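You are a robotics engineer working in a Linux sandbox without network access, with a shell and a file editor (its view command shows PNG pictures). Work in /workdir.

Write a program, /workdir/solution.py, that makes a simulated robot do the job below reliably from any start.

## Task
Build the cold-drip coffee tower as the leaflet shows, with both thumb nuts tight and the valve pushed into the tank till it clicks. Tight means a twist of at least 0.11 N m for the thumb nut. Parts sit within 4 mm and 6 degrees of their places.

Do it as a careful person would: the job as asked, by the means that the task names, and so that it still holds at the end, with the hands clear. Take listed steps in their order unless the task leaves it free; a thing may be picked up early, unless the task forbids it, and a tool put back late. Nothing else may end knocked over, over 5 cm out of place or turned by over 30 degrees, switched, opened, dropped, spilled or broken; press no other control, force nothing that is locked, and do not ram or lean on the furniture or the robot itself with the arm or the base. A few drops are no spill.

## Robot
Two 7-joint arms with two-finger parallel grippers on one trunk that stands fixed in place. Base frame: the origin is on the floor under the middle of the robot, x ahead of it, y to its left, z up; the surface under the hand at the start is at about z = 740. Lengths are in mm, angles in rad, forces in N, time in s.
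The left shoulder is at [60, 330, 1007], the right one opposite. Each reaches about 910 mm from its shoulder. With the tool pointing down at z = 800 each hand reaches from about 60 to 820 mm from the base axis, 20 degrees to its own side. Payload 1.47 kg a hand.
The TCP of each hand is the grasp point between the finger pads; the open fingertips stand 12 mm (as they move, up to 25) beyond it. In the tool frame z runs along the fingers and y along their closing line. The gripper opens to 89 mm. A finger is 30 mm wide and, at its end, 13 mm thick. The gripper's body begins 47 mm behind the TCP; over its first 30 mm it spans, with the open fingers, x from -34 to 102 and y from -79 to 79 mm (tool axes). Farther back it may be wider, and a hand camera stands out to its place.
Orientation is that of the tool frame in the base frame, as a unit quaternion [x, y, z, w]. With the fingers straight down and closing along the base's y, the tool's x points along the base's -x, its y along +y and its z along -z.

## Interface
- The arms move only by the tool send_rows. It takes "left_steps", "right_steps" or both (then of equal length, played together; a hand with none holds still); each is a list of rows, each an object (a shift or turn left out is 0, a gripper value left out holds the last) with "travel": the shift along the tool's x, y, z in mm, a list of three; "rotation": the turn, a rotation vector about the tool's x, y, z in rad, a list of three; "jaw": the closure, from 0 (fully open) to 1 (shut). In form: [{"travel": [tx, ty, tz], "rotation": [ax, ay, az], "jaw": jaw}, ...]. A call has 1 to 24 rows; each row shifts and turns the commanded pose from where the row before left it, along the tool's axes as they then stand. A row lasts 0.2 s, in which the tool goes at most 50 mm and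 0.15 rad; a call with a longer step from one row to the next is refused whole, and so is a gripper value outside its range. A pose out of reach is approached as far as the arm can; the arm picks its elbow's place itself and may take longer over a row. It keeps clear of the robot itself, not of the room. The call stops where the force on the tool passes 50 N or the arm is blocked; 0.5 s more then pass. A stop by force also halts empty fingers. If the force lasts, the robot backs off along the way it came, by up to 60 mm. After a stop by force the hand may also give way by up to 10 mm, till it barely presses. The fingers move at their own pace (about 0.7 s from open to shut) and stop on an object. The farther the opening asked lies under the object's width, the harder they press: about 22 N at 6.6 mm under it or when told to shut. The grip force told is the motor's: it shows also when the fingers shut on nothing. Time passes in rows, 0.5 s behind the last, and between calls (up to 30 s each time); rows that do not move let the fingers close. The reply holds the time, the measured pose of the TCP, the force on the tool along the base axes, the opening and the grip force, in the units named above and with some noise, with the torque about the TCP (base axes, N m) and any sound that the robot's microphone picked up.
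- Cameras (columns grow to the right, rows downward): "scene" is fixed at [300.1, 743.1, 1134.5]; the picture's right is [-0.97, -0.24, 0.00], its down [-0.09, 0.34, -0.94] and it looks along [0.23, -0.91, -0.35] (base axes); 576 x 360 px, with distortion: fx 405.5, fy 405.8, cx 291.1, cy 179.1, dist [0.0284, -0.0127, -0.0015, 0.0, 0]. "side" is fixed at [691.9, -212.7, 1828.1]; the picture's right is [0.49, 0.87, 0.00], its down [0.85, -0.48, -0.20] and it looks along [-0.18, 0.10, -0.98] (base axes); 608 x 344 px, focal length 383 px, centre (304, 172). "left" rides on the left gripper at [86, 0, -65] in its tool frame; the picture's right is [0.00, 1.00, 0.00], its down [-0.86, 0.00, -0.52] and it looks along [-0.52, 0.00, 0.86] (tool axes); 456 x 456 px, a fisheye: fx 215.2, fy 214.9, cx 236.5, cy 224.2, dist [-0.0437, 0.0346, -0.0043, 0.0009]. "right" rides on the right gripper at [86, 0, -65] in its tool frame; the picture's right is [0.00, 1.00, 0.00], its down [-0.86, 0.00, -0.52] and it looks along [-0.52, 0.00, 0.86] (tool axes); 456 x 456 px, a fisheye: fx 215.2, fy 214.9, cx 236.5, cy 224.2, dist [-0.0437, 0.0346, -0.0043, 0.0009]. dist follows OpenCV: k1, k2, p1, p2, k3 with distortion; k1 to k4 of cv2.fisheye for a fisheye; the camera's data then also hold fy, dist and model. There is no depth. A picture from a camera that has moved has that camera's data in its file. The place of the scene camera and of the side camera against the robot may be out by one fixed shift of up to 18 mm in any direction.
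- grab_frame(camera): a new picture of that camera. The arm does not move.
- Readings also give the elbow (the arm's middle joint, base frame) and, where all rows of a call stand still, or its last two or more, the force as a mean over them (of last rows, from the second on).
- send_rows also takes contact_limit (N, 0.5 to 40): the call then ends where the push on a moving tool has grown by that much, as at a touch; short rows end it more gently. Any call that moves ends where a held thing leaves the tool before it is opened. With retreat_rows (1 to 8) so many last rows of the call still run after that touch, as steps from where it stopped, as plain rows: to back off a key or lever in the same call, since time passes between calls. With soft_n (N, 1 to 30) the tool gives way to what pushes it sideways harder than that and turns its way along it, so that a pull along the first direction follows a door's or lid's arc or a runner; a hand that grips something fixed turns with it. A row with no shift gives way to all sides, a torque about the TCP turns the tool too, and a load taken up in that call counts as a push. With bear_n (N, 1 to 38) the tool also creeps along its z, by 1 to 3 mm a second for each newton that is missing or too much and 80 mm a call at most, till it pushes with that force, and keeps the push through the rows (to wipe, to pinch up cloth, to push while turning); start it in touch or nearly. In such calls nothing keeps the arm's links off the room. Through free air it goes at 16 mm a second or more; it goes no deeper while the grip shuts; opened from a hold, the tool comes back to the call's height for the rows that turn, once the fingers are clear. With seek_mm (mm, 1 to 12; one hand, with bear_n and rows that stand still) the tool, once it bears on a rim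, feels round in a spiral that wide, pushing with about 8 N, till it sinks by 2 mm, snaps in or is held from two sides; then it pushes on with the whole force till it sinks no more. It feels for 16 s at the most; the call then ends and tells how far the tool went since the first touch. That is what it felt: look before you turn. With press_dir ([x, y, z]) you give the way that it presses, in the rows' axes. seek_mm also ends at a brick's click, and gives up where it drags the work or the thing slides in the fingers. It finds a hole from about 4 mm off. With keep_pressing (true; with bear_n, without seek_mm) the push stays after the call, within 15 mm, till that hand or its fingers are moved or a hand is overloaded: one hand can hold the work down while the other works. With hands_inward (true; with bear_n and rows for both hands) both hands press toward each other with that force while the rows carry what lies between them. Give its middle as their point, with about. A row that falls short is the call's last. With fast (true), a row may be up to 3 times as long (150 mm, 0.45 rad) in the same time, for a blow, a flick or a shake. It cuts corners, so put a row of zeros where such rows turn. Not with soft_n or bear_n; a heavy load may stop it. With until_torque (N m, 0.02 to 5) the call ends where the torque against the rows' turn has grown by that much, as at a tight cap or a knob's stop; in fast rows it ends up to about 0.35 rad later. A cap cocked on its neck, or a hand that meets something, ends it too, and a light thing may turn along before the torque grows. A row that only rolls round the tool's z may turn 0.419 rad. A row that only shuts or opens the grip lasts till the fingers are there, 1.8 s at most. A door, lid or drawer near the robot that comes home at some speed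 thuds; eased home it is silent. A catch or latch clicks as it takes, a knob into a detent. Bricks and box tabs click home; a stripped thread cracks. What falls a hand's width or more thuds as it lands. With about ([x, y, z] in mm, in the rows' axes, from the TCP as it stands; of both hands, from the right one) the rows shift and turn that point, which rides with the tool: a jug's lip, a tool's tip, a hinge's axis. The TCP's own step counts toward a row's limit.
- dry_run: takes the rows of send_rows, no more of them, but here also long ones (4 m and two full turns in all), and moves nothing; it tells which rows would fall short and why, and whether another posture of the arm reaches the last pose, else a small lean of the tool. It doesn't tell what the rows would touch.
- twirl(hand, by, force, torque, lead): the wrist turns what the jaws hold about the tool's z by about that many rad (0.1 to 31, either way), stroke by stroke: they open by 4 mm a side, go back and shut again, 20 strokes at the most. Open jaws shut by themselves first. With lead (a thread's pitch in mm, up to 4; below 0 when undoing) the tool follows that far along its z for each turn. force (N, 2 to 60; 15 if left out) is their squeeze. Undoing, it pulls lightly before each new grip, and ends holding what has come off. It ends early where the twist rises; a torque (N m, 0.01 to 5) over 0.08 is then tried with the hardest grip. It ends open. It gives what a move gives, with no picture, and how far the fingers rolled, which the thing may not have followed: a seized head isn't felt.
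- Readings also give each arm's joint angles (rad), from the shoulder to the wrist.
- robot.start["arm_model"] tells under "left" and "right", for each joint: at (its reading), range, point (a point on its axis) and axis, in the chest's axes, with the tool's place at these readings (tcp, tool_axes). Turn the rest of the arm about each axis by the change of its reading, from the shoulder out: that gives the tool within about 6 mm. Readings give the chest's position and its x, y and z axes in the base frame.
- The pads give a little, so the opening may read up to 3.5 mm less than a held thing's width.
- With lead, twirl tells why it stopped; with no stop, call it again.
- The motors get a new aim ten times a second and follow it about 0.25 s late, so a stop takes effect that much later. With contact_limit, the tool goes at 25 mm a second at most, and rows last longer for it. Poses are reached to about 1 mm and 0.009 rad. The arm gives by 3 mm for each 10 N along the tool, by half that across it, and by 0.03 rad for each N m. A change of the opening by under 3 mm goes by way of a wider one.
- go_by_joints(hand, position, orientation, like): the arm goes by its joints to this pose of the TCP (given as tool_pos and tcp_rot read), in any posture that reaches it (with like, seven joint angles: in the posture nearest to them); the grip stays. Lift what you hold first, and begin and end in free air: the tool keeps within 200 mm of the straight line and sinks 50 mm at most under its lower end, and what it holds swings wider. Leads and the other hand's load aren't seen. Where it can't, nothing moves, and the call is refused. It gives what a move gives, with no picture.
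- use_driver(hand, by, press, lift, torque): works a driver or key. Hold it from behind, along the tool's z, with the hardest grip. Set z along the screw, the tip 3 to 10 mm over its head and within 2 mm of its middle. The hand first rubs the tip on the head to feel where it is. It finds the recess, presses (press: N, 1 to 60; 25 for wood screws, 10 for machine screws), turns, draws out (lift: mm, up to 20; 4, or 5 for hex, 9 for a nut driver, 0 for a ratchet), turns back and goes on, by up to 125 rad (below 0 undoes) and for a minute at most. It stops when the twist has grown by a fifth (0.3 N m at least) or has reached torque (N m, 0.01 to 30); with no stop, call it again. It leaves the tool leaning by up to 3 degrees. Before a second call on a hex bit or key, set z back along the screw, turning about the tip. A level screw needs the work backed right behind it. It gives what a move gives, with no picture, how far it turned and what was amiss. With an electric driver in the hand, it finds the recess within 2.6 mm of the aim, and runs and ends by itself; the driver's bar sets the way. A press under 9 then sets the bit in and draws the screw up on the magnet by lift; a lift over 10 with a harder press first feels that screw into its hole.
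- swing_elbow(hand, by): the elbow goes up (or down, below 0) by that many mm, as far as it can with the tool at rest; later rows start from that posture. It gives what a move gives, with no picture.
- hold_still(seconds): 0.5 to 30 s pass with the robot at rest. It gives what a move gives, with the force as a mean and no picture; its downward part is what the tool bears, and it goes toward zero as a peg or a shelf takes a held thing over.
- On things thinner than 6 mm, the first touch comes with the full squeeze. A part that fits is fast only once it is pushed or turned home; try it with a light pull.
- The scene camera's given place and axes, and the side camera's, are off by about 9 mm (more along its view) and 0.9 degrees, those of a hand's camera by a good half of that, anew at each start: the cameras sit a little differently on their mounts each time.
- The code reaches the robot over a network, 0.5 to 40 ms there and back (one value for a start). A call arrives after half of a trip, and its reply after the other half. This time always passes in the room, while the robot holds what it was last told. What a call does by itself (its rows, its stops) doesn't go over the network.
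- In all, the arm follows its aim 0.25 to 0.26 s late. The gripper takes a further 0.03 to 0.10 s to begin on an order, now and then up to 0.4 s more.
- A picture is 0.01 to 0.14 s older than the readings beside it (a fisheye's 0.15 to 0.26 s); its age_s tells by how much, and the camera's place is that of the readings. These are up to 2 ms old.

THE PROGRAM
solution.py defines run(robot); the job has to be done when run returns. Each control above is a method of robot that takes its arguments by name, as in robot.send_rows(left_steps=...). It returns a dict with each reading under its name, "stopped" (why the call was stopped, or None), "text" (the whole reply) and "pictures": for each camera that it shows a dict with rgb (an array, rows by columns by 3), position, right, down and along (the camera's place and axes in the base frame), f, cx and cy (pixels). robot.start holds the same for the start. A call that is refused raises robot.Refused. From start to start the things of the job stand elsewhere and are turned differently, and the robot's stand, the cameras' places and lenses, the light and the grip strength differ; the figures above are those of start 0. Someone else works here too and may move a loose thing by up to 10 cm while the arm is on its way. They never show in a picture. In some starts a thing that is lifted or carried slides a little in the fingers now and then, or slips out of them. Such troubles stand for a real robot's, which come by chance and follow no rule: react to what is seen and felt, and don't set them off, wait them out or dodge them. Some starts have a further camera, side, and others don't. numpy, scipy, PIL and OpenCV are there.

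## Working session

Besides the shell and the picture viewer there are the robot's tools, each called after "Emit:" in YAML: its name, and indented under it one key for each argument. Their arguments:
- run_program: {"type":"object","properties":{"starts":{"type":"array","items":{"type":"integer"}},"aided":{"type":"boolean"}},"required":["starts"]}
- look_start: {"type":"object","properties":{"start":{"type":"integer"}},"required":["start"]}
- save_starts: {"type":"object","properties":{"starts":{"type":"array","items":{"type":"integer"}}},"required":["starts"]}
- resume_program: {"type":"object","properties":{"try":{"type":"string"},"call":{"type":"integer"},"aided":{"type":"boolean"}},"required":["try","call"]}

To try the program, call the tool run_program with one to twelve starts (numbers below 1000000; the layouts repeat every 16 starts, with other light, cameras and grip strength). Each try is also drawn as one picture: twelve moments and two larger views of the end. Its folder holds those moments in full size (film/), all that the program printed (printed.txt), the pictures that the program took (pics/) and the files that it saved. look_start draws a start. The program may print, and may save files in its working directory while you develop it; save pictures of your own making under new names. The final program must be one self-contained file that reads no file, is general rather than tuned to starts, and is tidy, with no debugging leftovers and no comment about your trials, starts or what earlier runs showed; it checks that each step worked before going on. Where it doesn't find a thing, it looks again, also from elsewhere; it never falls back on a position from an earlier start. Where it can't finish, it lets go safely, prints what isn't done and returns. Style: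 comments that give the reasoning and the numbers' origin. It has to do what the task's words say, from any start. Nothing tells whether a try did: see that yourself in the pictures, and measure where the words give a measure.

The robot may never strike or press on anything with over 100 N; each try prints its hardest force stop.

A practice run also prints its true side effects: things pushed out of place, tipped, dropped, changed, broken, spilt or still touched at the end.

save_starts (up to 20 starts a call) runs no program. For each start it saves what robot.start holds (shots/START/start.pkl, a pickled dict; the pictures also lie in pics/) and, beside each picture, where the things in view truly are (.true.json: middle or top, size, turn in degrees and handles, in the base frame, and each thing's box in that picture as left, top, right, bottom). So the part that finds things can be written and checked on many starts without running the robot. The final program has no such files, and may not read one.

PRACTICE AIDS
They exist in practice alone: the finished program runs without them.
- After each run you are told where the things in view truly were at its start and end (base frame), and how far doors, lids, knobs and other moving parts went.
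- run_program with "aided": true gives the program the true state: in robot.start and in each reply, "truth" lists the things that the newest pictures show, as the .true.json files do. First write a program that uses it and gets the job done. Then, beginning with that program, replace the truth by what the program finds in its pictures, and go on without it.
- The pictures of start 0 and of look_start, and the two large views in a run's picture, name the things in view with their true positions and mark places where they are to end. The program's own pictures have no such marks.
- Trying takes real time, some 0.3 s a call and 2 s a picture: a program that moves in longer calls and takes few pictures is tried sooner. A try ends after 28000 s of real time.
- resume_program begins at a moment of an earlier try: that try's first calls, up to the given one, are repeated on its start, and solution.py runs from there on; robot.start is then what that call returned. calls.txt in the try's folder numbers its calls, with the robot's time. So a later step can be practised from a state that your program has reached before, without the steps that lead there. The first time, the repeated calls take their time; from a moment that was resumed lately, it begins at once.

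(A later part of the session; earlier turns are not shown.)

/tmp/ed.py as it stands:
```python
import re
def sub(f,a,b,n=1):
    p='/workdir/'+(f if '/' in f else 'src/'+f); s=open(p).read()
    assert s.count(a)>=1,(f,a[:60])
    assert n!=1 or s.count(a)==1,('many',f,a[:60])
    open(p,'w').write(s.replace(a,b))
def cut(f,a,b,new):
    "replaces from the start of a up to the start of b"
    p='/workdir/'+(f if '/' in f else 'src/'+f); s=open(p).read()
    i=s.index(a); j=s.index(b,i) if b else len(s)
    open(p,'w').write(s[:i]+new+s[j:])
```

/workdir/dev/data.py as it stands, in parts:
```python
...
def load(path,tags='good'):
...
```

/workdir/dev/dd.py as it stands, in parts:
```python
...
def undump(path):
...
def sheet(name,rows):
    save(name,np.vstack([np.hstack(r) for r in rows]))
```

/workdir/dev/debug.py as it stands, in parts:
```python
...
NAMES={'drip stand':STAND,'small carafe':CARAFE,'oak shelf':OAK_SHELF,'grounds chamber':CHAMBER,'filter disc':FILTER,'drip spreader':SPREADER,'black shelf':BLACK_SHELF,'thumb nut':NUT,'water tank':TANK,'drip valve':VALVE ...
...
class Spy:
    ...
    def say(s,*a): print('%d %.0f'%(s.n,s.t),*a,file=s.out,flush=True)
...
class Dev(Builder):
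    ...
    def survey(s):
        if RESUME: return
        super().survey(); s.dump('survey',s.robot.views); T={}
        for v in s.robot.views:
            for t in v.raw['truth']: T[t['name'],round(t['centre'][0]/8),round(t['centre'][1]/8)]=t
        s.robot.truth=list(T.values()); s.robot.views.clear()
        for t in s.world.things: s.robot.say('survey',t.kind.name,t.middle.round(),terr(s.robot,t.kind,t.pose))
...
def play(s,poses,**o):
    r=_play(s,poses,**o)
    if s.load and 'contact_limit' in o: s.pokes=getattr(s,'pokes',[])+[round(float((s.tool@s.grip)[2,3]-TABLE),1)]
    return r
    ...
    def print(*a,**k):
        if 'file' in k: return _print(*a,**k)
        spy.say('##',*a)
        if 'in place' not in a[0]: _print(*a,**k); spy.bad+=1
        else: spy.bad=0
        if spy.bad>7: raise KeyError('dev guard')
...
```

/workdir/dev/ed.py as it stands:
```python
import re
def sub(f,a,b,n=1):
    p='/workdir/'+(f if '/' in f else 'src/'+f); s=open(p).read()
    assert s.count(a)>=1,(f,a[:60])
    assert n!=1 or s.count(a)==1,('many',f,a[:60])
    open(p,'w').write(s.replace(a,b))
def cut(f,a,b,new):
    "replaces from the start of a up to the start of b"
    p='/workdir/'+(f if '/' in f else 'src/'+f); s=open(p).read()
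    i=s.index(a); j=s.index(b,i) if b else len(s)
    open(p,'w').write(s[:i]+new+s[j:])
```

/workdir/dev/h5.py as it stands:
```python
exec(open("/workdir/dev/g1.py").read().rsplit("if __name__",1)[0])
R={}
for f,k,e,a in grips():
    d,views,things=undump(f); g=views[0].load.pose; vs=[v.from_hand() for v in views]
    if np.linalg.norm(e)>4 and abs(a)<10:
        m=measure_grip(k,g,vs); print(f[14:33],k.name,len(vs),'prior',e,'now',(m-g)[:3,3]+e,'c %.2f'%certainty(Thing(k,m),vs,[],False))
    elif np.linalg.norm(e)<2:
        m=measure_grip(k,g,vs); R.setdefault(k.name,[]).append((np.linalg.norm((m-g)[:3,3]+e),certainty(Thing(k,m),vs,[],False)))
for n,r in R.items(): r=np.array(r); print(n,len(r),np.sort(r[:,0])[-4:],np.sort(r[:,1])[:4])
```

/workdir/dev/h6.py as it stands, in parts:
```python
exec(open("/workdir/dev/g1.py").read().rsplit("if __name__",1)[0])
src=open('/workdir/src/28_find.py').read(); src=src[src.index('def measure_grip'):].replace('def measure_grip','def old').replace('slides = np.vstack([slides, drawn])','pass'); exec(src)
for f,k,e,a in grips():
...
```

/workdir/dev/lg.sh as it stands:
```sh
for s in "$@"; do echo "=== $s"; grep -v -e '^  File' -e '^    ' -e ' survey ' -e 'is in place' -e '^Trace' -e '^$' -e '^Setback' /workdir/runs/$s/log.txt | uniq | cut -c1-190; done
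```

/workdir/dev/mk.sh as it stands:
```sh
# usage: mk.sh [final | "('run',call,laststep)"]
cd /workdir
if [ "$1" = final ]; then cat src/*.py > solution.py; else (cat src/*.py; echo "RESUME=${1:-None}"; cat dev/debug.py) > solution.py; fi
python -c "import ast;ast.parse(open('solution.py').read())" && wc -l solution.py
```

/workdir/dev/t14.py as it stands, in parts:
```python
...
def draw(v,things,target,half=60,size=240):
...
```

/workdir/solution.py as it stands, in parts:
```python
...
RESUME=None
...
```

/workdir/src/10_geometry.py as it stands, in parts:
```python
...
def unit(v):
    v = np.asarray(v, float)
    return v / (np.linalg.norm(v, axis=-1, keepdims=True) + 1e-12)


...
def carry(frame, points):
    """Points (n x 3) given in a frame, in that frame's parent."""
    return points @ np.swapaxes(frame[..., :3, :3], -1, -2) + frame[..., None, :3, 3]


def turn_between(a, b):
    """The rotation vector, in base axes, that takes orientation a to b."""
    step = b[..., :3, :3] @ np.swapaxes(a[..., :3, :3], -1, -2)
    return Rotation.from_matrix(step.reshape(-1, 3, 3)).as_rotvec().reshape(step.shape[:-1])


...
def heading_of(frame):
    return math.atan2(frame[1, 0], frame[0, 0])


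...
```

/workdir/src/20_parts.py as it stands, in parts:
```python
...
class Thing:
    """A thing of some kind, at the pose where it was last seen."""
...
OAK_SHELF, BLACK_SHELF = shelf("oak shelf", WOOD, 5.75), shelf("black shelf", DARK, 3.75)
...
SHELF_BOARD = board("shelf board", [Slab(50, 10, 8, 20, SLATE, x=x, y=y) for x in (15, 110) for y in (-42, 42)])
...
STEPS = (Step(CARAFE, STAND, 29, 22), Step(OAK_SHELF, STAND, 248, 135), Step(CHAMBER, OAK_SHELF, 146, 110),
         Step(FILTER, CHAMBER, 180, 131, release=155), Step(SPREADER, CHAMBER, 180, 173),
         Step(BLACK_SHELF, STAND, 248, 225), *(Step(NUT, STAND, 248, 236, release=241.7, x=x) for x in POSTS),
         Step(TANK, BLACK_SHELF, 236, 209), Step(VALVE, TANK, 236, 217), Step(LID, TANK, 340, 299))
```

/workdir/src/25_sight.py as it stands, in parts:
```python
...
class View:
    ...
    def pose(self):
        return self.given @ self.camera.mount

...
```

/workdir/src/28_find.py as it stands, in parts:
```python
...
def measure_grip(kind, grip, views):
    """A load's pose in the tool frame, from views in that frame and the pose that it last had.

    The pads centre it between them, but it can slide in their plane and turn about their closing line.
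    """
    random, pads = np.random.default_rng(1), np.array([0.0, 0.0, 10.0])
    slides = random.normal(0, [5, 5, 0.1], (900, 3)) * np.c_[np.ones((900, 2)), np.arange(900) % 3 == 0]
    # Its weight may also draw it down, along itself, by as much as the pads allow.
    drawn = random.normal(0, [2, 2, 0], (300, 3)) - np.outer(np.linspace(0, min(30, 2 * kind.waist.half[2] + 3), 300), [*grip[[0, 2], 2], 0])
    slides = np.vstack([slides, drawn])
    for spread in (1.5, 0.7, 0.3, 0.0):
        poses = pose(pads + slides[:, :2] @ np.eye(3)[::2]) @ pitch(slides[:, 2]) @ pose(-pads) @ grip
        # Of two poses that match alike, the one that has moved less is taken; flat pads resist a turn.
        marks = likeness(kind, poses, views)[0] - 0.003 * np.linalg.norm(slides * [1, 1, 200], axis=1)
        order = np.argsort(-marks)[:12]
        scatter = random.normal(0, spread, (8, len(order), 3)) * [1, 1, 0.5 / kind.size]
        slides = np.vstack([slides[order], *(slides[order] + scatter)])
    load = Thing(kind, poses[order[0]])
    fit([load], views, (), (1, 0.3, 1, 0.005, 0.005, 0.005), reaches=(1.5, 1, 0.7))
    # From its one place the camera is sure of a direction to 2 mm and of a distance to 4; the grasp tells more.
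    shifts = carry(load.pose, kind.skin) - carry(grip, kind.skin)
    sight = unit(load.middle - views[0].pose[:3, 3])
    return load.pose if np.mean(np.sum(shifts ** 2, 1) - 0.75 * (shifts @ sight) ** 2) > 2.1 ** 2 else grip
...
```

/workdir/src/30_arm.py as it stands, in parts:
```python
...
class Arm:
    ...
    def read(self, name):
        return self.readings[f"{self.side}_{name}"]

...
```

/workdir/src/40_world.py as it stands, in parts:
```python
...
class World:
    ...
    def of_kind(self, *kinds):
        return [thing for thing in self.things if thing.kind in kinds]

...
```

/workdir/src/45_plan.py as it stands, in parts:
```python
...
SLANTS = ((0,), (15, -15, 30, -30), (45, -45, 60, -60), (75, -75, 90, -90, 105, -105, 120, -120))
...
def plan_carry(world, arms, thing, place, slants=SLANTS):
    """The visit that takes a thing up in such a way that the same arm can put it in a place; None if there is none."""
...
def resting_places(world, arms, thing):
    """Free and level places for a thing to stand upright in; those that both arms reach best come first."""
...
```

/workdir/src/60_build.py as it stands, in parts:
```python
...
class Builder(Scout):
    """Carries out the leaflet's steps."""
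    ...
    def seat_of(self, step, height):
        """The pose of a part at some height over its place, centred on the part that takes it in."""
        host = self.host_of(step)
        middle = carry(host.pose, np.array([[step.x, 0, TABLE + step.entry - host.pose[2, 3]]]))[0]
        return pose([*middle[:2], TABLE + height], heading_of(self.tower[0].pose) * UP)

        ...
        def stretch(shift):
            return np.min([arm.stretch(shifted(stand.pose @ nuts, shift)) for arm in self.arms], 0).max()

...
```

```bash
cd /workdir; export OMP_NUM_THREADS=1 OPENBLAS_NUM_THREADS=1; cat > /tmp/e.py <<'E'
exec(open('/workdir/dev/ed.py').read())
cut('28_find.py','''    # Its weight may also draw it down''','''    for spread in (1.5, 0.7''','''    # Its weight may also draw it down its own axis, as far as its waist is long.
    drawn = np.outer(np.linspace(0, -min(30, 2 * kind.waist.half[2] + 3), 300), [grip[0, 2], grip[2, 2], 0])
    slides = np.vstack([slides, random.normal(drawn, [2, 2, 0])])
''')
cut('28_find.py','''    # From its one place the camera''','''log=[]''','''    # From its one place the camera is sure of a direction to 2 mm, but of a distance only to 4 or worse. So a
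    # shift along the line of sight counts for little, and for least where the load's weight can't have caused it.
    shifts = carry(load.pose, kind.skin) - carry(grip, kind.skin)
    sight = unit(load.middle - views[0].pose[:3, 3])
    doubt = 0.95 - 0.2 * (sight @ grip[:3, 2]) ** 2
    return load.pose if np.mean(np.sum(shifts ** 2, 1) - doubt * (shifts @ sight) ** 2) > 2.1 ** 2 else grip
''')
E
python /tmp/e.py; python dev/h5.py; bash dev/lg.sh 023_start29 023_start30 | tail -75 | cut -c1-200
```

```text
021_start23/d066_gr drip valve 1 prior [-1.27 -0.12 -6.48] now [-0.09  0.17 -4.53] c 0.43
021_start23/d071_gr drip valve 1 prior [-4.2   0.64 -0.18] now [ 0.15  0.69 -6.05] c 0.31
021_start25/d021_gr drip spreader 1 prior [ 0.45 -0.1   4.95] now [-1.81 -0.09  1.98] c 0.35
023_start17/d040_gr black shelf 3 prior [ 0.21 -0.13 -5.7 ] now [ 0.22  0.07 -0.78] c 0.60
023_start20/d008_gr carafe 3 prior [ -0.95  -0.08 -22.6 ] now [-2.34  0.52  1.99] c 0.37
023_start20/d010_gr carafe 1 prior [  3.86   0.03 -18.15] now [ 0.27  0.12 -9.44] c 0.32
023_start20/d032_gr black shelf 3 prior [ 1.03  0.19 -4.27] now [-1.14  0.43  0.36] c 0.35
023_start21/d042_gr water tank 3 prior [  0.22   0.57 -19.95] now [ 1.72  0.18 -1.5 ] c 0.42
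023_start22/d038_gr water tank 3 prior [ 0.13 -0.31 -6.25] now [-0.94  0.2   0.51] c 0.43
023_start29/d004_gr carafe 3 prior [ 0.07  0.06 -5.31] now [-0.57  0.16  0.81] c 0.41
023_start35/d041_gr thumb nut 1 prior [-3.74 -0.12  2.3 ] now [-3.74 -0.12  2.3 ] c 0.18
023_start41/d024_gr black shelf 3 prior [ 0.5  -0.02 -6.2 ] now [ 0.21 -0.06 -0.81] c 0.50
carafe 27 [1.11 1.12 1.12 1.31] [0.26 0.27 0.28 0.28]
oak shelf 27 [1.61 1.64 1.75 1.9 ] [0.29 0.3  0.32 0.32]
grounds chamber 21 [1.15 1.27 1.53 5.93] [0.22 0.26 0.27 0.28]
filter disc 24 [1.02 1.05 1.43 1.61] [0.24 0.25 0.26 0.26]
drip spreader 25 [1.17 1.27 1.44 1.56] [0.12 0.13 0.14 0.21]
black shelf 21 [1.28 1.33 1.37 1.59] [0.27 0.28 0.28 0.28]
thumb nut 45 [1.37 1.61 3.92 6.88] [0.2  0.2  0.23 0.23]
water tank 15 [0.92 0.96 1.12 1.46] [0.31 0.35 0.36 0.36]
drip valve 17 [1.21 5.96 6.61 8.88] [0.37 0.39 0.4  0.4 ]
tank lid 20 [1.01 1.14 1.32 1.44] [0.18 0.18 0.24 0.25]
291 521   held gap 42.0
301 538   grip change [0. 0. 0.] [0. 0. 0.] c 0.09 err [ 0.8 -1.4  0.3] tilt 0/1 | prior err [ 0.8 -1.4  0.3] tilt 0/1
301 538   tower True 3  c 0.44 err [ 0.5 -0.2 -0. ] tilt 0/0 yaw -0.3 | host err [0.7 0.4 0.4] tilt 0/0
304 544   let go: off plan [-0.1  0.1  0. ] pokes [173.0]
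315 555   tower True 3  c 0.44 err [ 0.4 -0.5 -0. ] tilt 0/0 yaw -0.3 | host err [0.7 0.1 0.3] tilt 0/0
315 555   seat [0.53 0.23] err [0.8 0.  0.7] tilt 0/0 z 173.1 cpu 103
315 555 == black shelf
325 580   confirm True 3 [(0.35, 0), (0.37, 1), (0.39, 1)] err [-0.2  1.   0.5] tilt 0/0 yaw -0.1
325 580   grasp left slant -0 roll 0 hold [64.   0.  22.7] cost -7.1 [ 0.3  1.1  0.1  0.8 -0.1  1.3 -0.4]
330 590   held gap 57.7
330 590   set down [538.8 240.  740. ]
333 597   grip change [0. 0. 0.] [0. 0. 0.] c 0.37 err [-0.8 -0.4  0.2] tilt 0/0 yaw -0.1 | prior err [-0.8 -0.4  0.2] tilt 0/0 yaw -0.1
335 600   let go: off plan [ 0.  -0.1 -0.2] pokes [-0.2]
349 626   confirm True 3 [(0.42, 0)] err [0.  0.5 0.5] tilt 0/0 yaw 0.0
349 626   grasp right slant -0 roll 0 hold [-64.    0.   22.7] cost -7.7 [ 0.6  1.1  0.5  1.  -0.5  1.2 -2.9]
354 636   held gap 57.7
364 655   grip change [0. 0. 0.] [0. 0. 0.] c 0.48 err [-0.1  0.  -0.1] tilt 0/0 yaw 0.5 | prior err [-0.1  0.  -0.1] tilt 0/0 yaw 0.5
364 655   tower True 3  c 0.41 err [ 0.1 -0.6 -0. ] tilt 0/0 yaw -0.4 | host err [ 0.1 -0.6 -0. ] tilt 0/0 yaw -0.4
367 663   let go: off plan [0.1 0.6 0. ] pokes [225.1]
378 675   tower True 3  c 0.39 err [ 0.3 -0.8 -0. ] tilt 0/0 yaw -0.2 | host err [ 0.3 -0.8 -0. ] tilt 0/0 yaw -0.2
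378 675   seat [0.43 0.  ] err [ 0.4 -1.   0.1] tilt 0/0 yaw 0.1 z 224.6 cpu 120
378 675 == thumb nut
387 691   confirm True 3 [(0.43, 0)] err [ 0.1 -0.6  0.1] tilt 0/0
387 691   grasp right slant -0 roll 0 hold [-0.   0.  26.4] cost -10.7 [ 0.5  0.7  0.4  1.6 -0.3  0.9 -0.8]
392 699   held gap 24.3
402 716   grip change [0. 0. 0.] [0. 0. 0.] c 0.30 err [-0.1 -0.7 -0.2] tilt 0/0 | prior err [-0.1 -0.7 -0.2] tilt 0/0
402 716   tower True 3  c 0.37 err [ 0.1 -0.7 -0. ] tilt 0/0 yaw -0.3 | host err [ 0.1 -0.7 -0. ] tilt 0/0 yaw -0.3
406 727   felt grip [0. 0. 0.] [247.9]
409 731   let go: off plan [0.4 0.2 0.1] pokes [241.8]
420 743   tower True 3  c 0.47 err [ 0.2 -0.5 -0. ] tilt 0/0 yaw -0.3 | host err [ 0.2 -0.5 -0. ] tilt 0/0 yaw -0.3
420 743   seat [0.4  0.46 0.41] err [ 0.5 -0.8  0.4] tilt 1/0 z 242.3 cpu 130
420 743 == tighten
424 800     twirl fingers rolled: 14.992
426 859     twirl fingers rolled: 14.992
428 896     twirl fingers rolled: 7.959
428 896     twirl stopped: the twist at the wrist rose to the torque asked for
438 907   tower True 3  c 0.40 err [-1.2 -0.7 -0. ] tilt 0/0 yaw -0.4 | host err [-1.2 -0.7 -0. ] tilt 0/0 yaw -0.4
438 907   seat [0.5  0.38 0.23] err [-0.1 -1.1  0.3] tilt 0/0 z 236.2 cpu 132
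438 907   nut err [-0.1 -1.1  0.3] tilt 0/0 z 236.2
438 907 == thumb nut
447 923   confirm True 3 [(0.42, 0), (0.35, 89)] err [ 0.4 -0.4  0.1] tilt 0/0
447 923   grasp right slant -0 roll 0 hold [-0.   0.  26.4] cost -4.1 [ 0.5  1.   0.5  1.1 -0.4  1.1 -1.4]
450 930 ## Setback: the fingers met something on their way in.
452 932 == thumb nut
461 943   confirm True 3 [(0.41, 0)] err [ 0.5 -0.5  0.1] tilt 0/0
461 943   grasp right slant -0 roll 0 hold [-0.   0.  26.4] cost -4.1 [ 0.5  1.   0.5  1.1 -0.4  1.1 -1.4]
464 950 ## Setback: the fingers met something on their way in.
466 952 == thumb nut
475 963   confirm True 3 [(0.42, 0), (0.35, 88)] err [ 0.3 -0.7  0.1] tilt 0/0
475 963   grasp right slant -0 roll 0 hold [-0.   0.  26.4] cost -4.0 [ 0.5  1.   0.5  1.1 -0.4  1.1 -1.4]
478 970 ## Setback: the fingers met something on their way in.
480 972 == thumb nut
489 983   confirm True 3 [(0.4, 0)] err [ 0.4 -0.4  0.1] tilt 0/0
489 983   grasp right slant -0 roll 0 hold [-0.   0.  26.4] cost -4.1 [ 0.5  1.   0.5  1.1 -0.4  1.1 -1.4]
492 990 ## Setback: the fingers met something on their way in.
494 992 == thumb nut
503 1003   confirm True 3 [(0.43, 0)] err [ 0.4 -0.4  0.1] tilt 0/0
503 1003   grasp right slant -0 roll 0 hold [-0.   0.  26.4] cost -4.1 [ 0.5  1.   0.5  1.1 -0.4  1.1 -1.4]
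506 1010 ## Setback: the fingers met something on their way in.
508 1013 == thumb nut
517 1024   confirm True 3 [(0.43, 0), (0.31, 87)] err [ 0.6 -0.4  0.1] tilt 0/0
517 1024   grasp right slant -0 roll 0 hold [-0.   0.  26.4] cost -4.1 [ 0.5  1.   0.5  1.1 -0.4  1.1 -1.4]
520 1031 ## Setback: the fingers met something on their way in.
522 1034 == thumb nut
531 1045   confirm True 3 [(0.39, 0), (0.3, 89)] err [ 0.4 -0.3  0.1] tilt 0/0
531 1045   grasp right slant -0 roll 0 hold [-0.   0.  26.4] cost -4.1 [ 0.5  1.   0.5  1.1 -0.4  1.1 -1.4]
534 1052 ## Setback: the fingers met something on their way in.
536 1054 == thumb nut
545 1065   confirm True 3 [(0.42, 0)] err [ 0.6 -0.5  0.1] tilt 0/0
545 1065   grasp right slant -0 roll 0 hold [-0.   0.  26.4] cost -4.1 [ 0.5  1.   0.5  1.1 -0.4  1.1 -1.4]
548 1072 ## Setback: the fingers met something on their way in.
548 1072 Traceback (most recent call last):
<run_path>.Setback: the fingers met something on their way in
During handling of the above exception, another exception occurred:
KeyError: 'dev guard'
```

```bash
cd /workdir; bash dev/lg.sh 023_start29 | cut -c1-200 | head -60; ls runs/023_start29/*.pkl | tr '\n' ' ' | sed 's/runs.023_start29.//g'; grep -h "grasp.*roll -\?11" runs/02[0-3]*/log.txt /dev/null -H | cut -c1-200
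```

```text
=== 023_start29
24 39     adopt
80 151     adopt
91 196     astray right [-1.24 -0.54  1.06  2.02  0.71  1.32  1.97] [ 0.05 -0.21  0.04  2.06  0.2   1.1   2.36] 1.4
98 206     adopt
109 219   tower True 6  c 0.53 err [0.5 0.1 0. ] tilt 0/0 yaw -0.3 | host err [0.5 0.1 0. ] tilt 0/0 yaw -0.3
109 219 == reach
109 219 == carafe
118 233   confirm True 3 [(0.37, 17)] err [-0.2 -0.3 -0.2] tilt 17/18
118 233   grasp right slant -0 roll 0 hold [-0.   0.  58.6] cost -10.7 [-0.5  0.7 -0.1  1.4  0.3  1.2 -2.3]
123 243   held gap 55.1
133 261   grip change [-0.5  0.1  6.1] [-0.  -0.2  0. ] c 0.41 err [-0.2 -0.4 -0.4] tilt 0/0 | prior err [-0.5  0.1  5.7] tilt 0/0
133 261   tower True 3  c 0.36 err [0.4 0.5 0. ] tilt 0/0 yaw -0.2 | host err [0.4 0.5 0. ] tilt 0/0 yaw -0.2
136 273   let go: off plan [ 0.1  0.5 -0.5] pokes [21.5]
147 289   tower True 3  c 0.42 err [0.5 0.2 0. ] tilt 0/0 yaw -0.3 | host err [0.5 0.2 0. ] tilt 0/0 yaw -0.3
147 289   seat [0.48 0.39] err [ 0.3 -0.3 -0.2] tilt 0/0 z 21.3 cpu 66
147 289 == reach
147 289 == oak shelf
157 310   confirm True 3 [(0.53, 0)] err [ 0.  -0.1  0.5] tilt 0/0 yaw 0.0
157 310   grasp right slant -0 roll 0 hold [-8.   0.  18.7] cost -7.7 [ 0.8  1.  -0.3  0.9  0.3  1.2  2.2]
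162 318   held gap 57.9
172 335   grip change [0. 0. 0.] [0. 0. 0.] c 0.35 err [-0.1  0.1  0. ] tilt 0/0 yaw -0.4 | prior err [-0.1  0.1  0. ] tilt 0/0 yaw -0.4
172 335   tower True 3  c 0.47 err [1.  0.2 0. ] tilt 0/0 yaw -0.1 | host err [1.  0.2 0. ] tilt 0/0 yaw -0.1
187 357   let go: off plan [-0.3 -0.1  2.2] pokes [223.9, 226.9, 226.2, 229.3, 193.1, 195.7, 137.2]
198 369   tower True 3  c 0.39 err [0.4 0.2 0. ] tilt 0/0 yaw -0.3 | host err [0.4 0.2 0. ] tilt 0/0 yaw -0.3
198 369   seat [0.43 0.04] err [ 0.5 -0.5  0.6] tilt 0/0 yaw -0.2 z 135.1 cpu 74
198 369 == grounds chamber
207 384   confirm True 3 [(0.46, 0)] err [-0.2 -0.7  0. ] tilt 0/0
207 384   grasp right slant -0 roll 0 hold [-0.   0.  65.9] cost -8.0 [ 0.1  1.   0.2  0.8 -0.2  1.3 -2.4]
212 394   held gap 40.0
221 407   grip change [0. 0. 0.] [0. 0. 0.] c 0.31 err [-0.2  0.2  0.4] tilt 0/1 | prior err [-0.2  0.2  0.4] tilt 0/1
221 407   tower True 3  c 0.42 err [0.6 0.4 0. ] tilt 0/0 yaw -0.2 | host err [ 0.7 -0.2  0.5] tilt 0/0 yaw -0.2
248 436   let go: off plan [-1.1  0.8  0.2] pokes [127.5, 131.2, 127.8, 130.7, 127.7, 130.4, 128.5, 132.0, 128.7, 131.5, 128.5, 131.3, 110.2]
259 447   tower True 3  c 0.43 err [ 0.3  0.1 -0. ] tilt 0/0 yaw -0.4 | host err [ 0.3 -0.6  0.4] tilt 0/0 yaw -0.4
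259 447   seat [0.54 0.15] err [-0.1 -0.3  0.1] tilt 0/0 z 110.1 cpu 80
259 447 == filter disc
268 462   confirm True 3 [(0.45, 22)] err [ 0.6 -0.6 -0.4] tilt 22/22
268 462   grasp right slant -0 roll 0 hold [-0.   0.  52.4] cost -9.5 [ 0.4 -0.2 -0.8  2.9 -0.2  0.1 -2.3]
273 473   held gap 12.2
283 489   grip change [0. 0. 0.] [0. 0. 0.] c 0.32 err [ 0.4  0.3 -0.4] tilt 0/1 | prior err [ 0.4  0.3 -0.4] tilt 0/1
283 489   tower True 3  c 0.50 err [ 0.2  0.1 -0. ] tilt 0/0 yaw -0.3 | host err [-0.2 -0.4  0.1] tilt 0/0
286 495   let go: off plan [ 0.5 -0.4 -2. ] pokes [153.0]
297 508   tower True 3  c 0.47 err [ 0.2 -0.1 -0. ] tilt 0/0 yaw -0.1 | host err [-0.2  0.1 -0.1] tilt 0/0
297 508   seat [0.41 0.13 0.11] err [-0.  -0.8 -1.3] tilt 1/0 z 129.7 cpu 87
297 508 == drip spreader
306 525   confirm True 3 [(0.5, 0), (0.22, 180)] err [-0.4 -0.4  0.6] tilt 0/0
306 525   grasp right slant -0 roll 0 hold [ 5.   0.  29.2] cost -10.9 [ 0.2  0.2 -0.3  2.3  0.1  0.6  1.4]
311 533   held gap 41.0
320 547   grip change [0. 0. 0.] [0. 0. 0.] c 0.09 err [ 0.  -0.6  0.1] tilt 0/1 | prior err [ 0.  -0.6  0.1] tilt 0/1
320 547   tower True 3  c 0.48 err [ 0.1 -0.3  0. ] tilt 0/0 yaw -0.3 | host err [-0.2 -0.2  0. ] tilt 0/0
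323 553   let go: off plan [ 0.4 -0.7 -0.1] pokes [172.9]
334 569   tower True 3  c 0.44 err [ 0.2 -0.2  0. ] tilt 0/0 yaw -0.3 | host err [-0.5 -0.1  0.1] tilt 0/0
334 569   seat [0.54 0.23] err [-0.  -0.5  1.1] tilt 0/0 z 173.5 cpu 96
334 569 == black shelf
343 587   confirm True 3 [(0.55, 0)] err [ 0.  -0.2  0.5] tilt 0/0 yaw 0.0
343 587   grasp right slant -15 roll -11 hold [-21.5   2.5  18.7] cost -5.4 [0.6 0.9 0.  1.2 0.1 0.7 2.1]
346 593 ## Setback: the fingers met something on their way in.
348 595 == black shelf
357 608   confirm True 3 [(0.55, 0)] err [ 0.  -0.1  0.5] tilt 0/0 yaw 0.0
357 608   grasp right slant -15 roll -11 hold [-21.5   2.5  18.7] cost -5.5 [0.6 1.  0.  1.1 0.2 0.8 2. ]
d001_survey.pkl d002_tower.pkl d003_confirm.pkl d004_grip.pkl d005_tower.pkl d006_tower.pkl d007_confirm.pkl d008_grip.pkl d009_tower.pkl d010_tower.pkl d011_confirm.pkl d012_grip.pkl d013_tower.pkl d014_tower.pkl d015_confirm.pkl d016_grip.pkl d017_tower.pkl d018_tower.pkl d019_confirm.pkl d020_grip.pkl d021_tower.pkl d022_tower.pkl d023_confirm.pkl d024_confirm.pkl d025_confirm.pkl d026_confirm.pkl d027_again.pkl d028_confirm.pkl d029_again.pkl d030_again.pkl state109.pkl state147.pkl state198.pkl state259.pkl state297.pkl state334.pkl state348.pkl state362.pkl state376.pkl state523.pkl runs/021_start23/log.txt:510 948   grasp left slant -0 roll -11 hold [-26.    2.1  16.5] cost -2.5 [ 0.1  1.   0.1  1.1 -0.1  0.9 -2.1]
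runs/022_start23/log.txt:364 661   grasp left slant -0 roll -11 hold [-26.    2.1  16.5] cost -3.3 [ 0.1  1.   0.1  1.1 -0.2  0.9 -2.1]
runs/023_start20/log.txt:589 834   grasp left slant -0 roll -11 hold [-8.   2.1 16.5] cost -10.2 [-0.   0.5  0.3  1.9 -0.4  0.6 -1.8]
runs/023_start27/log.txt:332 594   grasp right slant -0 roll 11 hold [64.  -2.1 16.5] cost -2.8 [ 0.4  1.   0.1  1.  -0.2  1.  -1.8]
runs/023_start29/log.txt:343 587   grasp right slant -15 roll -11 hold [-21.5   2.5  18.7] cost -5.4 [0.6 0.9 0.  1.2 0.1 0.7 2.1]
runs/023_start29/log.txt:357 608   grasp right slant -15 roll -11 hold [-21.5   2.5  18.7] cost -5.5 [0.6 1.  0.  1.1 0.2 0.8 2. ]
runs/023_start29/log.txt:371 629   grasp right slant -15 roll -11 hold [-21.5   2.5  18.7] cost -7.7 [ 0.6  0.9 -0.   1.2  0.2  0.7  2. ]
```

```bash
cd /workdir; export OMP_NUM_THREADS=1 OPENBLAS_NUM_THREADS=1; cat > dev/pl.py <<'E'
"offline planning helpers"
exec(open("/workdir/dev/g6.py").read().rsplit("if __name__",1)[0])
def scene(path):
    st0=pickle.load(open('/workdir/shots/0/start.pkl','rb'))
    class R: start=st0; Refused=ValueError
    b=Builder(R); st=pickle.load(open('/workdir/runs/'+path,'rb'))
    b.world.things=[Thing(NAMES[n],p) for n,p in st['things']]; b.tower=[b.world.things[i] for i in st['tower']]; b.done=list(STEPS[:st['done']]); b.world.front=st['front']
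    return b
def show(v):
    if not v: return 'none'
    h=v.hold; return '%s slant %.0f roll %.0f hold %s cost %.1f merit %.1f stretch %.0f q %s'%(v.arm.side,math.degrees(math.atan2(-h[0,2],-h[2,2])),math.degrees(math.asin(h[1,2])),h[:3,3],v.cost,v.merit,v.arm.stretch(v.tool),v.loaded_posture)
E
cat > /tmp/t.py <<'E'
exec(open("/workdir/dev/pl.py").read())
b=scene('023_start29/state334.pkl'); w=b.world; step=STEPS[5]; part=w.of_kind(BLACK_SHELF)[0]; seat=b.seat_of(step,step.release)
for t in w.things: print(t.kind.name,t.middle,'%.0f'%math.degrees(heading_of(t.pose)))
print(show(plan_carry(w,b.arms,part,seat)))
for stop in resting_places(w,b.arms,part):
    o=part.pose; part.pose=stop; on=plan_carry(w,b.arms,part,seat,SLANTS[:2]); part.pose=o
    print(stop[:3,3],'\n  ',show(on),'\n  ',show(plan_carry(w,b.arms,part,stop)))
d,views,things=undump('023_start29/d023_confirm.pkl'); print([t for t in views[0].truth if 'shelf' in t['name']]); 
th=things[d['i']]
sheet('a',[[draw(v,[t for t in things if t.kind in (SHELF_BOARD,BLACK_SHELF)],th.middle,130,400) for v in undump('023_start29/d0%d_confirm.pkl'%i)[1]] for i in (23,25,26)])
E
python /tmp/t.py
```

```text
glassware board [ 631.04 -431.26  762.  ] -2
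shelf board [628.41  86.11 750.  ] -1
stand [ 587.19 -181.16  864.  ] -128
oak shelf [ 587.21 -181.91  880.4 ] -128
black shelf [738.61  82.97 765.5 ] -91
leaflet [ 891.27 -169.6   871.81] -90
scrap tray [683.49 407.99 755.  ] -180
drip valve [ 688.42 -493.67  809.35] -17
thumb nut [472.2  242.46 749.1 ] 85
thumb nut [693.57 212.07 754.56] 67
grounds chamber [ 587.48 -182.08  885.07] -128
carafe [ 586.99 -180.71  798.8 ] -128
water tank [ 795.76 -472.84  788.65] -120
tank lid [538.9  102.86 756.6 ] -17
drip spreader [ 586.97 -182.52  922.11] -128
filter disc [ 587.94 -182.84  888.69] -128
right slant 15 roll 11 hold [21.49 -2.55 18.75] cost -3.8 merit -1.0 stretch 637 q [ 0.46  1.17  0.07  0.78  0.1   0.91 -1.15]
[541.58 300.   740.  ] 
   none 
   left slant -0 roll 0 hold [44.    0.   22.72] cost -6.8 merit 6.1 stretch 633 q [ 0.27  1.1   0.04  0.82 -0.04  1.22 -1.28]
[541.58 315.   740.  ] 
   right slant 15 roll 0 hold [69.49  0.   24.99] cost -6.7 merit -1.3 stretch 628 q [ 0.8   1.11  0.06  0.91  0.15  0.93 -0.83] 
   left slant -0 roll 0 hold [44.    0.   22.72] cost -6.8 merit 6.1 stretch 633 q [ 0.27  1.1   0.04  0.82 -0.04  1.22 -1.28]
[616.58 270.   740.  ] 
   none 
   left slant -0 roll 0 hold [44.    0.   22.72] cost -6.8 merit 6.1 stretch 633 q [ 0.27  1.1   0.04  0.82 -0.04  1.22 -1.28]
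[541.58 315.   740.  ] 
   none 
   left slant -0 roll 0 hold [44.    0.   22.72] cost -6.8 merit 6.1 stretch 633 q [ 0.27  1.1   0.04  0.82 -0.04  1.22 -1.28]
[ 751.58 -150.    740.  ] 
   right slant 15 roll 0 hold [49.49  0.   24.99] cost -8.3 merit 1.1 stretch 619 q [ 0.06  1.04  0.09  1.01  0.2   1.08 -1.56] 
   none
[ 736.58 -210.    740.  ] 
   right slant 15 roll 0 hold [ 5.49  0.   24.99] cost -9.7 merit 6.4 stretch 602 q [ 0.03  0.95  0.1   1.16  0.21  1.02 -1.59] 
   none
[ 721.58 -180.    740.  ] 
   none 
   none
[676.58 285.   740.  ] 
   none 
   left slant -0 roll 0 hold [44.    0.   22.72] cost -6.8 merit 6.1 stretch 633 q [ 0.27  1.1   0.04  0.82 -0.04  1.22 -1.28]
[{'name': 'oak shelf', 'centre': [587.0, -181.0, 880.0], 'size': [168.0, 58.0, 11.0], 'yaw': 52.0, 'tilt': 0, 'foot_top_z': [875.0, 886.0]}, {'name': 'black shelf', 'centre': [738.0, 83.0, 765.0], 'size': [168.0, 58.0, 11.0], 'yaw': -91.0, 'tilt': 0, 'foot_top_z': [760.0, 771.0]}, {'name': 'shelf board', 'centre': [628.0, 85.0, 750.0], 'size': [240.0, 320.0, 20.0], 'yaw': -91.0, 'tilt': 0, 'foot_top_z': [740.0, 760.0]}]
```

View /workdir/view/a.png

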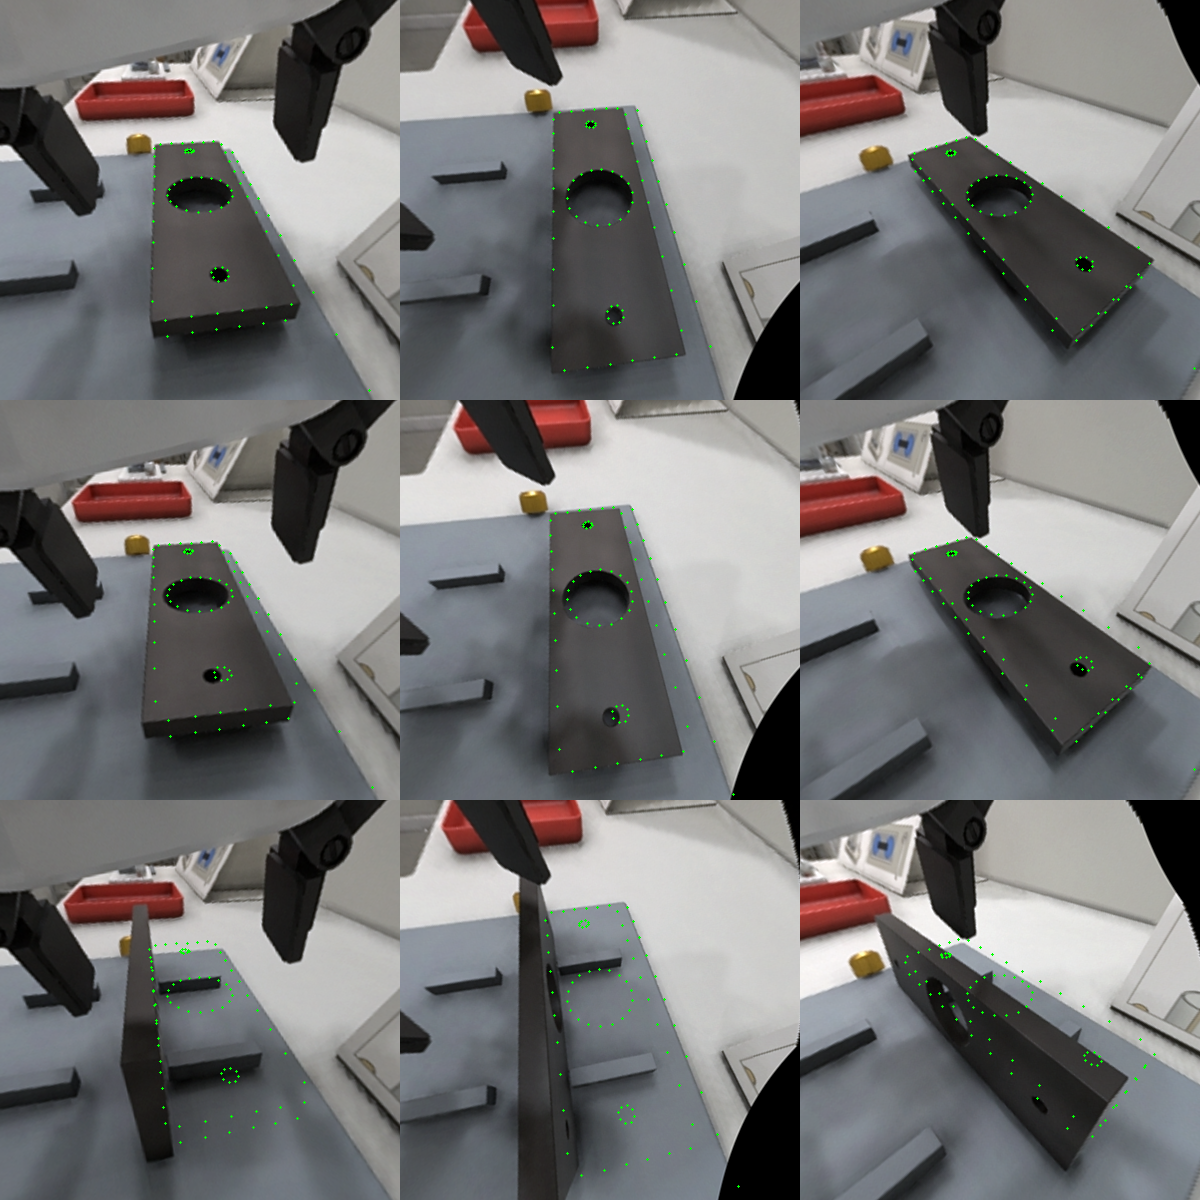

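```bash
cd /workdir; sed -n '343,350p;357,362p;371,377p' runs/023_start29/calls.txt | cut -c1-420; ls runs/023_start29/ | grep -v pkl
```

```text
343 587.3 s grab_frame
344 589.6 s send_rows
345 590.6 s send_rows
346 593.3 s send_rows
347 594.0 s send_rows
348 594.9 s send_rows
349 600.0 s send_rows
350 601.0 s hold_still
357 608.0 s grab_frame
358 610.5 s send_rows
359 611.4 s send_rows
360 614.1 s send_rows
361 615.3 s send_rows
362 616.6 s send_rows
371 629.2 s grab_frame
372 631.6 s send_rows
373 632.7 s send_rows
374 635.3 s send_rows
375 636.2 s send_rows
376 637.3 s send_rows
377 643.4 s send_rows
calls.txt
film
film.png
log.txt
pics
printed.txt
solution.py
```

```bash
cd /workdir; cat > /tmp/e.py <<'E'
exec(open('/workdir/dev/ed.py').read())
sub('dev/debug.py','''    if s.load and 'contact_limit' in o:''','''    if not s.load and 'contact_limit' in o and r['stopped']: s.robot.say('  met',r['stopped'][:90],(s.tool-poses[-1])[:3,3],np.degrees(turn_between(poses[-1],s.tool)),'F',s.read('force'),s.read('torque'),'gap',s.gap,'way',len(poses))
    if s.load and 'contact_limit' in o:''')
E
python /tmp/e.py; bash dev/mk.sh "('023_start29',334,6)"
```

```text
2182 solution.py
```

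Emit:
resume_program:
  try: "023_start29"
  call: 334
  aided: true

```text
start 29: the program crashed; ended at 566 s after 0 calls; force stops 0; side effects: none; picture: runs/024_start29/film.png
truly, at the start (base frame, mm): drip stand middle [587.0, -181.0, 864.0], turned 52.0 degrees; small carafe middle [627.0, -563.0, 783.0], turned -150.0 degrees; oak shelf middle [643.0, 84.0, 765.0], turned -91.0 degrees; grounds chamber middle [739.0, -154.0, 775.0], turned -138.0 degrees; filter disc middle [459.0, -380.0, 763.0], turned 132.0 degrees; drip spreader middle [549.0, -405.0, 756.0], turned -137.0 degrees; black shelf middle [738.0, 83.0, 765.0], turned -91.0 degrees; water tank middle [795.0, -472.0, 788.0], turned -41.0 degrees; tank lid middle [538.0, 102.0, 756.0], turned -173.0 degrees; thumb nut middle [693.0, 211.0, 754.0], turned -108.0 degrees; thumb nut middle [471.0, 241.0, 749.0], turned -173.0 degrees; drip valve middle [688.0, -493.0, 809.0], turned -92.0 degrees; shelf board middle [628.0, 85.0, 750.0], turned -91.0 degrees
truly, at the end (base frame, mm): drip stand middle [587.0, -181.0, 864.0], turned 52.0 degrees; small carafe middle [587.0, -180.0, 799.0], turned -132.0 degrees; oak shelf middle [587.0, -181.0, 880.0], turned 52.0 degrees; grounds chamber middle [587.0, -181.0, 885.0], turned 171.0 degrees; filter disc middle [588.0, -181.0, 890.0], turned 169.0 degrees; drip spreader middle [587.0, -182.0, 921.0], turned -151.0 degrees; black shelf middle [738.0, 83.0, 765.0], turned -91.0 degrees; water tank middle [795.0, -472.0, 788.0], turned -41.0 degrees; tank lid middle [538.0, 102.0, 756.0], turned -173.0 degrees; thumb nut middle [693.0, 211.0, 754.0], turned -108.0 degrees; thumb nut middle [471.0, 241.0, 749.0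], turned -173.0 degrees; drip valve middle [688.0, -493.0, 809.0], turned -92.0 degrees; shelf board middle [628.0, 85.0, 750.0], turned -91.0 degrees; tower leaflet middle [910.0, -170.0, 873.0], turned -90.0 degrees; glassware board middle [631.0, -431.0, 762.0], turned -92.0 degrees
Traceback (most recent call last):
  File "solution.py", line 2168, in run
    b=Dev(spy)
  File "solution.py", line 1707, in __init__
    super().__init__(robot)
    ~~~~~~~~~~~~~~~~^^^^^^^
  File "solution.py", line 1477, in __init__
    self.cameras = {arm: Camera(robot.start["pictures"][arm.side]) for arm in self.arms}
                                ~~~~~~~~~~~~~~~~~~~~~~~^^^^^^^^^^
KeyError: 'left'
```

```bash
cd /workdir; cat > /tmp/e.py <<'E'
exec(open('/workdir/dev/ed.py').read())
sub('dev/debug.py','''    b=Dev(spy)
''','''    if RESUME:
        st0=pickle.load(open('/workdir/shots/0/start.pkl','rb')); rep=robot.hold_still(seconds=0.5); spy.start={'arm_model':st0['arm_model'],**robot.start,**rep}
        spy.start['pictures']={c:robot.grab_frame(camera=c)['pictures'][c] for c in ('left','right')}; spy.n+=3
    b=Dev(spy)
''')
E
python /tmp/e.py; bash dev/mk.sh "('023_start29',334,6)"
```

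```text
2185 solution.py
```

Emit:
resume_program:
  try: "023_start29"
  call: 334
  aided: true

```text
start 29: the program ran to its end; ended at 1131 s after 476 calls; force stops 0; side effects: none; picture: runs/025_start29/film.png
truly, at the start (base frame, mm): drip stand middle [587.0, -181.0, 864.0], turned 52.0 degrees; small carafe middle [627.0, -563.0, 783.0], turned -150.0 degrees; oak shelf middle [643.0, 84.0, 765.0], turned -91.0 degrees; grounds chamber middle [739.0, -154.0, 775.0], turned -138.0 degrees; filter disc middle [459.0, -380.0, 763.0], turned 132.0 degrees; drip spreader middle [549.0, -405.0, 756.0], turned -137.0 degrees; black shelf middle [738.0, 83.0, 765.0], turned -91.0 degrees; water tank middle [795.0, -472.0, 788.0], turned -41.0 degrees; tank lid middle [538.0, 102.0, 756.0], turned -173.0 degrees; thumb nut middle [693.0, 211.0, 754.0], turned -108.0 degrees; thumb nut middle [471.0, 241.0, 749.0], turned -173.0 degrees; drip valve middle [688.0, -493.0, 809.0], turned -92.0 degrees; shelf board middle [628.0, 85.0, 750.0], turned -91.0 degrees
truly, at the end (base frame, mm): drip stand middle [581.0, -164.0, 864.0], turned 38.0 degrees; small carafe middle [582.0, -163.0, 799.0], turned -146.0 degrees; oak shelf middle [582.0, -164.0, 880.0], turned 38.0 degrees; grounds chamber middle [582.0, -165.0, 885.0], turned 159.0 degrees; filter disc middle [583.0, -166.0, 890.0], turned 158.0 degrees; drip spreader middle [583.0, -166.0, 921.0], turned -164.0 degrees; black shelf middle [581.0, -164.0, 970.0], turned 39.0 degrees; water tank middle [795.0, -472.0, 788.0], turned -41.0 degrees; tank lid middle [537.0, 103.0, 756.0], turned -172.0 degrees; thumb nut middle [690.0, 225.0, 753.0], turned -178.0 degrees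; thumb nut middle [471.0, 241.0, 749.0], turned -173.0 degrees; drip valve middle [688.0, -493.0, 809.0], turned -92.0 degrees
Setback: the fingers met something on their way in.
Setback: the black shelf stops 12 mm above its place.
Setback: the black shelf has left the fingers.
Looking for the black shelf again.
Not done: thumb nut, thumb nut, water tank, drip valve, tank lid.
sim 1131 real 626 cpu 50
```

```bash
cd /workdir; cut -c1-250 runs/025_start29/log.txt | head -40
```

```text
337 0 == black shelf
346 584   confirm True 3 [(0.54, 0)] err [ 0.2 -0.2  0.5] tilt 0/0 yaw 0.0
346 584   grasp right slant -15 roll -11 hold [-21.5   2.5  18.7] cost -5.3 [0.5 0.9 0.1 1.1 0.1 0.7 2.1]
349 590   met stopped in row 10 (right hand): the arm was blocked (forearm on something outside); the co [10.7  4.3 41.7] [ 1.1 -2.9  0.1] F [-0.2, 0.3, -0.5] [0.03, 0.0, 0.01] gap 70.6 way 10
349 590 ## Setback: the fingers met something on their way in.
351 592 == black shelf
360 605   confirm True 3 [(0.54, 0)] err [ 0.2 -0.3  0.5] tilt 0/0 yaw -0.0
360 605   grasp right slant -15 roll -11 hold [-21.5   2.5  18.7] cost -5.3 [0.6 0.9 0.  1.1 0.1 0.7 2.1]
363 612   met stopped in row 11 (right hand): the force on the tool changed by as much as was asked; the [-2.8  0.1 -2.6] [-0.2  1.   0.2] F [-0.1, -0.4, 3.5] [-0.04, 0.12, 0.04] gap 71.4 way 11
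365 615   held gap 59.3
375 631   grip change [0. 0. 0.] [0. 0. 0.] c 0.24 err [-1.2 -0.7  1.3] tilt 1/10 yaw 0.9 | prior err [-1.2 -0.7  1.3] tilt 1/10 yaw 0.9
375 631   tower False 3  c 0.43 err [ 0.8 -1.3  0. ] tilt 0/0 yaw -0.7 | host err [ 0.8 -1.3  0. ] tilt 0/0 yaw -0.7
384 644   grip change [0. 0. 0.] [0. 0. 0.] c 0.23 err [-0.4 -0.7  2.2] tilt 14/23 yaw 1.1 | prior err [-0.4 -0.7  2.2] tilt 14/23 yaw 1.1
384 644   tower True 3  c 0.44 err [ 0.7 -1.3  0. ] tilt 0/0 yaw -0.6 | host err [ 0.7 -1.3  0. ] tilt 0/0 yaw -0.6
715 959 ## Setback: the black shelf stops 12 mm above its place.
715 959   set down [541.6 300.  740. ]
717 965     send_rows heard: thud
717 965     send_rows stopped in row 8 (right hand): the held thing left the tool; the commanded pose is now the measured one
717 965     astray right [0.47 0.83 0.14 1.34 0.02 0.67 2.12] [ 0.51  1.16 -0.05  0.78  0.23  0.92  1.95] 80.9
717 965 ## Setback: the black shelf has left the fingers.
719 967 ## Looking for the black shelf again.
733 996   found again black shelf [731.  40. 765.] err [-0.3  2.2  2.5] tilt 0/172 yaw -1.7
733 996 == black shelf
735 1008     astray left [ 0.55 -0.99 -0.53  2.15 -0.46  1.87 -0.97] [-0.35 -0.74 -0.14  2.18 -0.09  1.69 -1.51] 1.9
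744 1024   confirm True 3 [(0.28, 0), (0.41, 8), (0.4, 8)] err [ 0.6 -0.2 -0.1] tilt 8/172 yaw -0.4
754 1050   confirm True 3 [(0.26, 0)] err [ 0.2 -0.2  0. ] tilt 7/172 yaw -0.3
754 1050   grasp right slant -15 roll 0 hold [20.5  0.  21. ] cost -7.5 [ 0.6  1.1 -0.3  1.   0.6  0.9  2.8]
759 1060   held gap 58.1
769 1077   grip change [0. 0. 0.] [0. 0. 0.] c 0.36 err [0.2 0.2 0.3] tilt 0/180 yaw -0.4 | prior err [0.2 0.2 0.3] tilt 0/180 yaw -0.4
769 1077   tower True 3  c 0.38 err [ 1.6 -0.8  0. ] tilt 0/0 yaw 1.0 | host err [ 1.6 -0.8  0. ] tilt 0/0 yaw 1.0
796 1109   let go: off plan [-1.   0.8 -0.2] pokes [249.5, 252.1, 248.8, 251.7, 249.1, 252.8, 248.0, 251.5, 249.4, 252.4, 249.0, 251.6, 249.2, 252.0, 248.2, 250.9, 247.2, 250.1, 248.8, 251.2, 248.4, 251.5, 248.8, 251.7, 237.1, 240.1, 236.2, 239.6, 23
807 1122   tower True 3  c 0.33 err [ 1.1 -0.2  0. ] tilt 0/0 yaw 0.4 | host err [ 1.1 -0.2  0. ] tilt 0/0 yaw 0.4
807 1122   seat [0.5 0.1] err [ 0.5 -0.6  0.4] tilt 0/180 yaw -0.2 z 224.9 cpu 49
810 1131 ## Not done: thumb nut, thumb nut, water tank, drip valve, tank lid.
```

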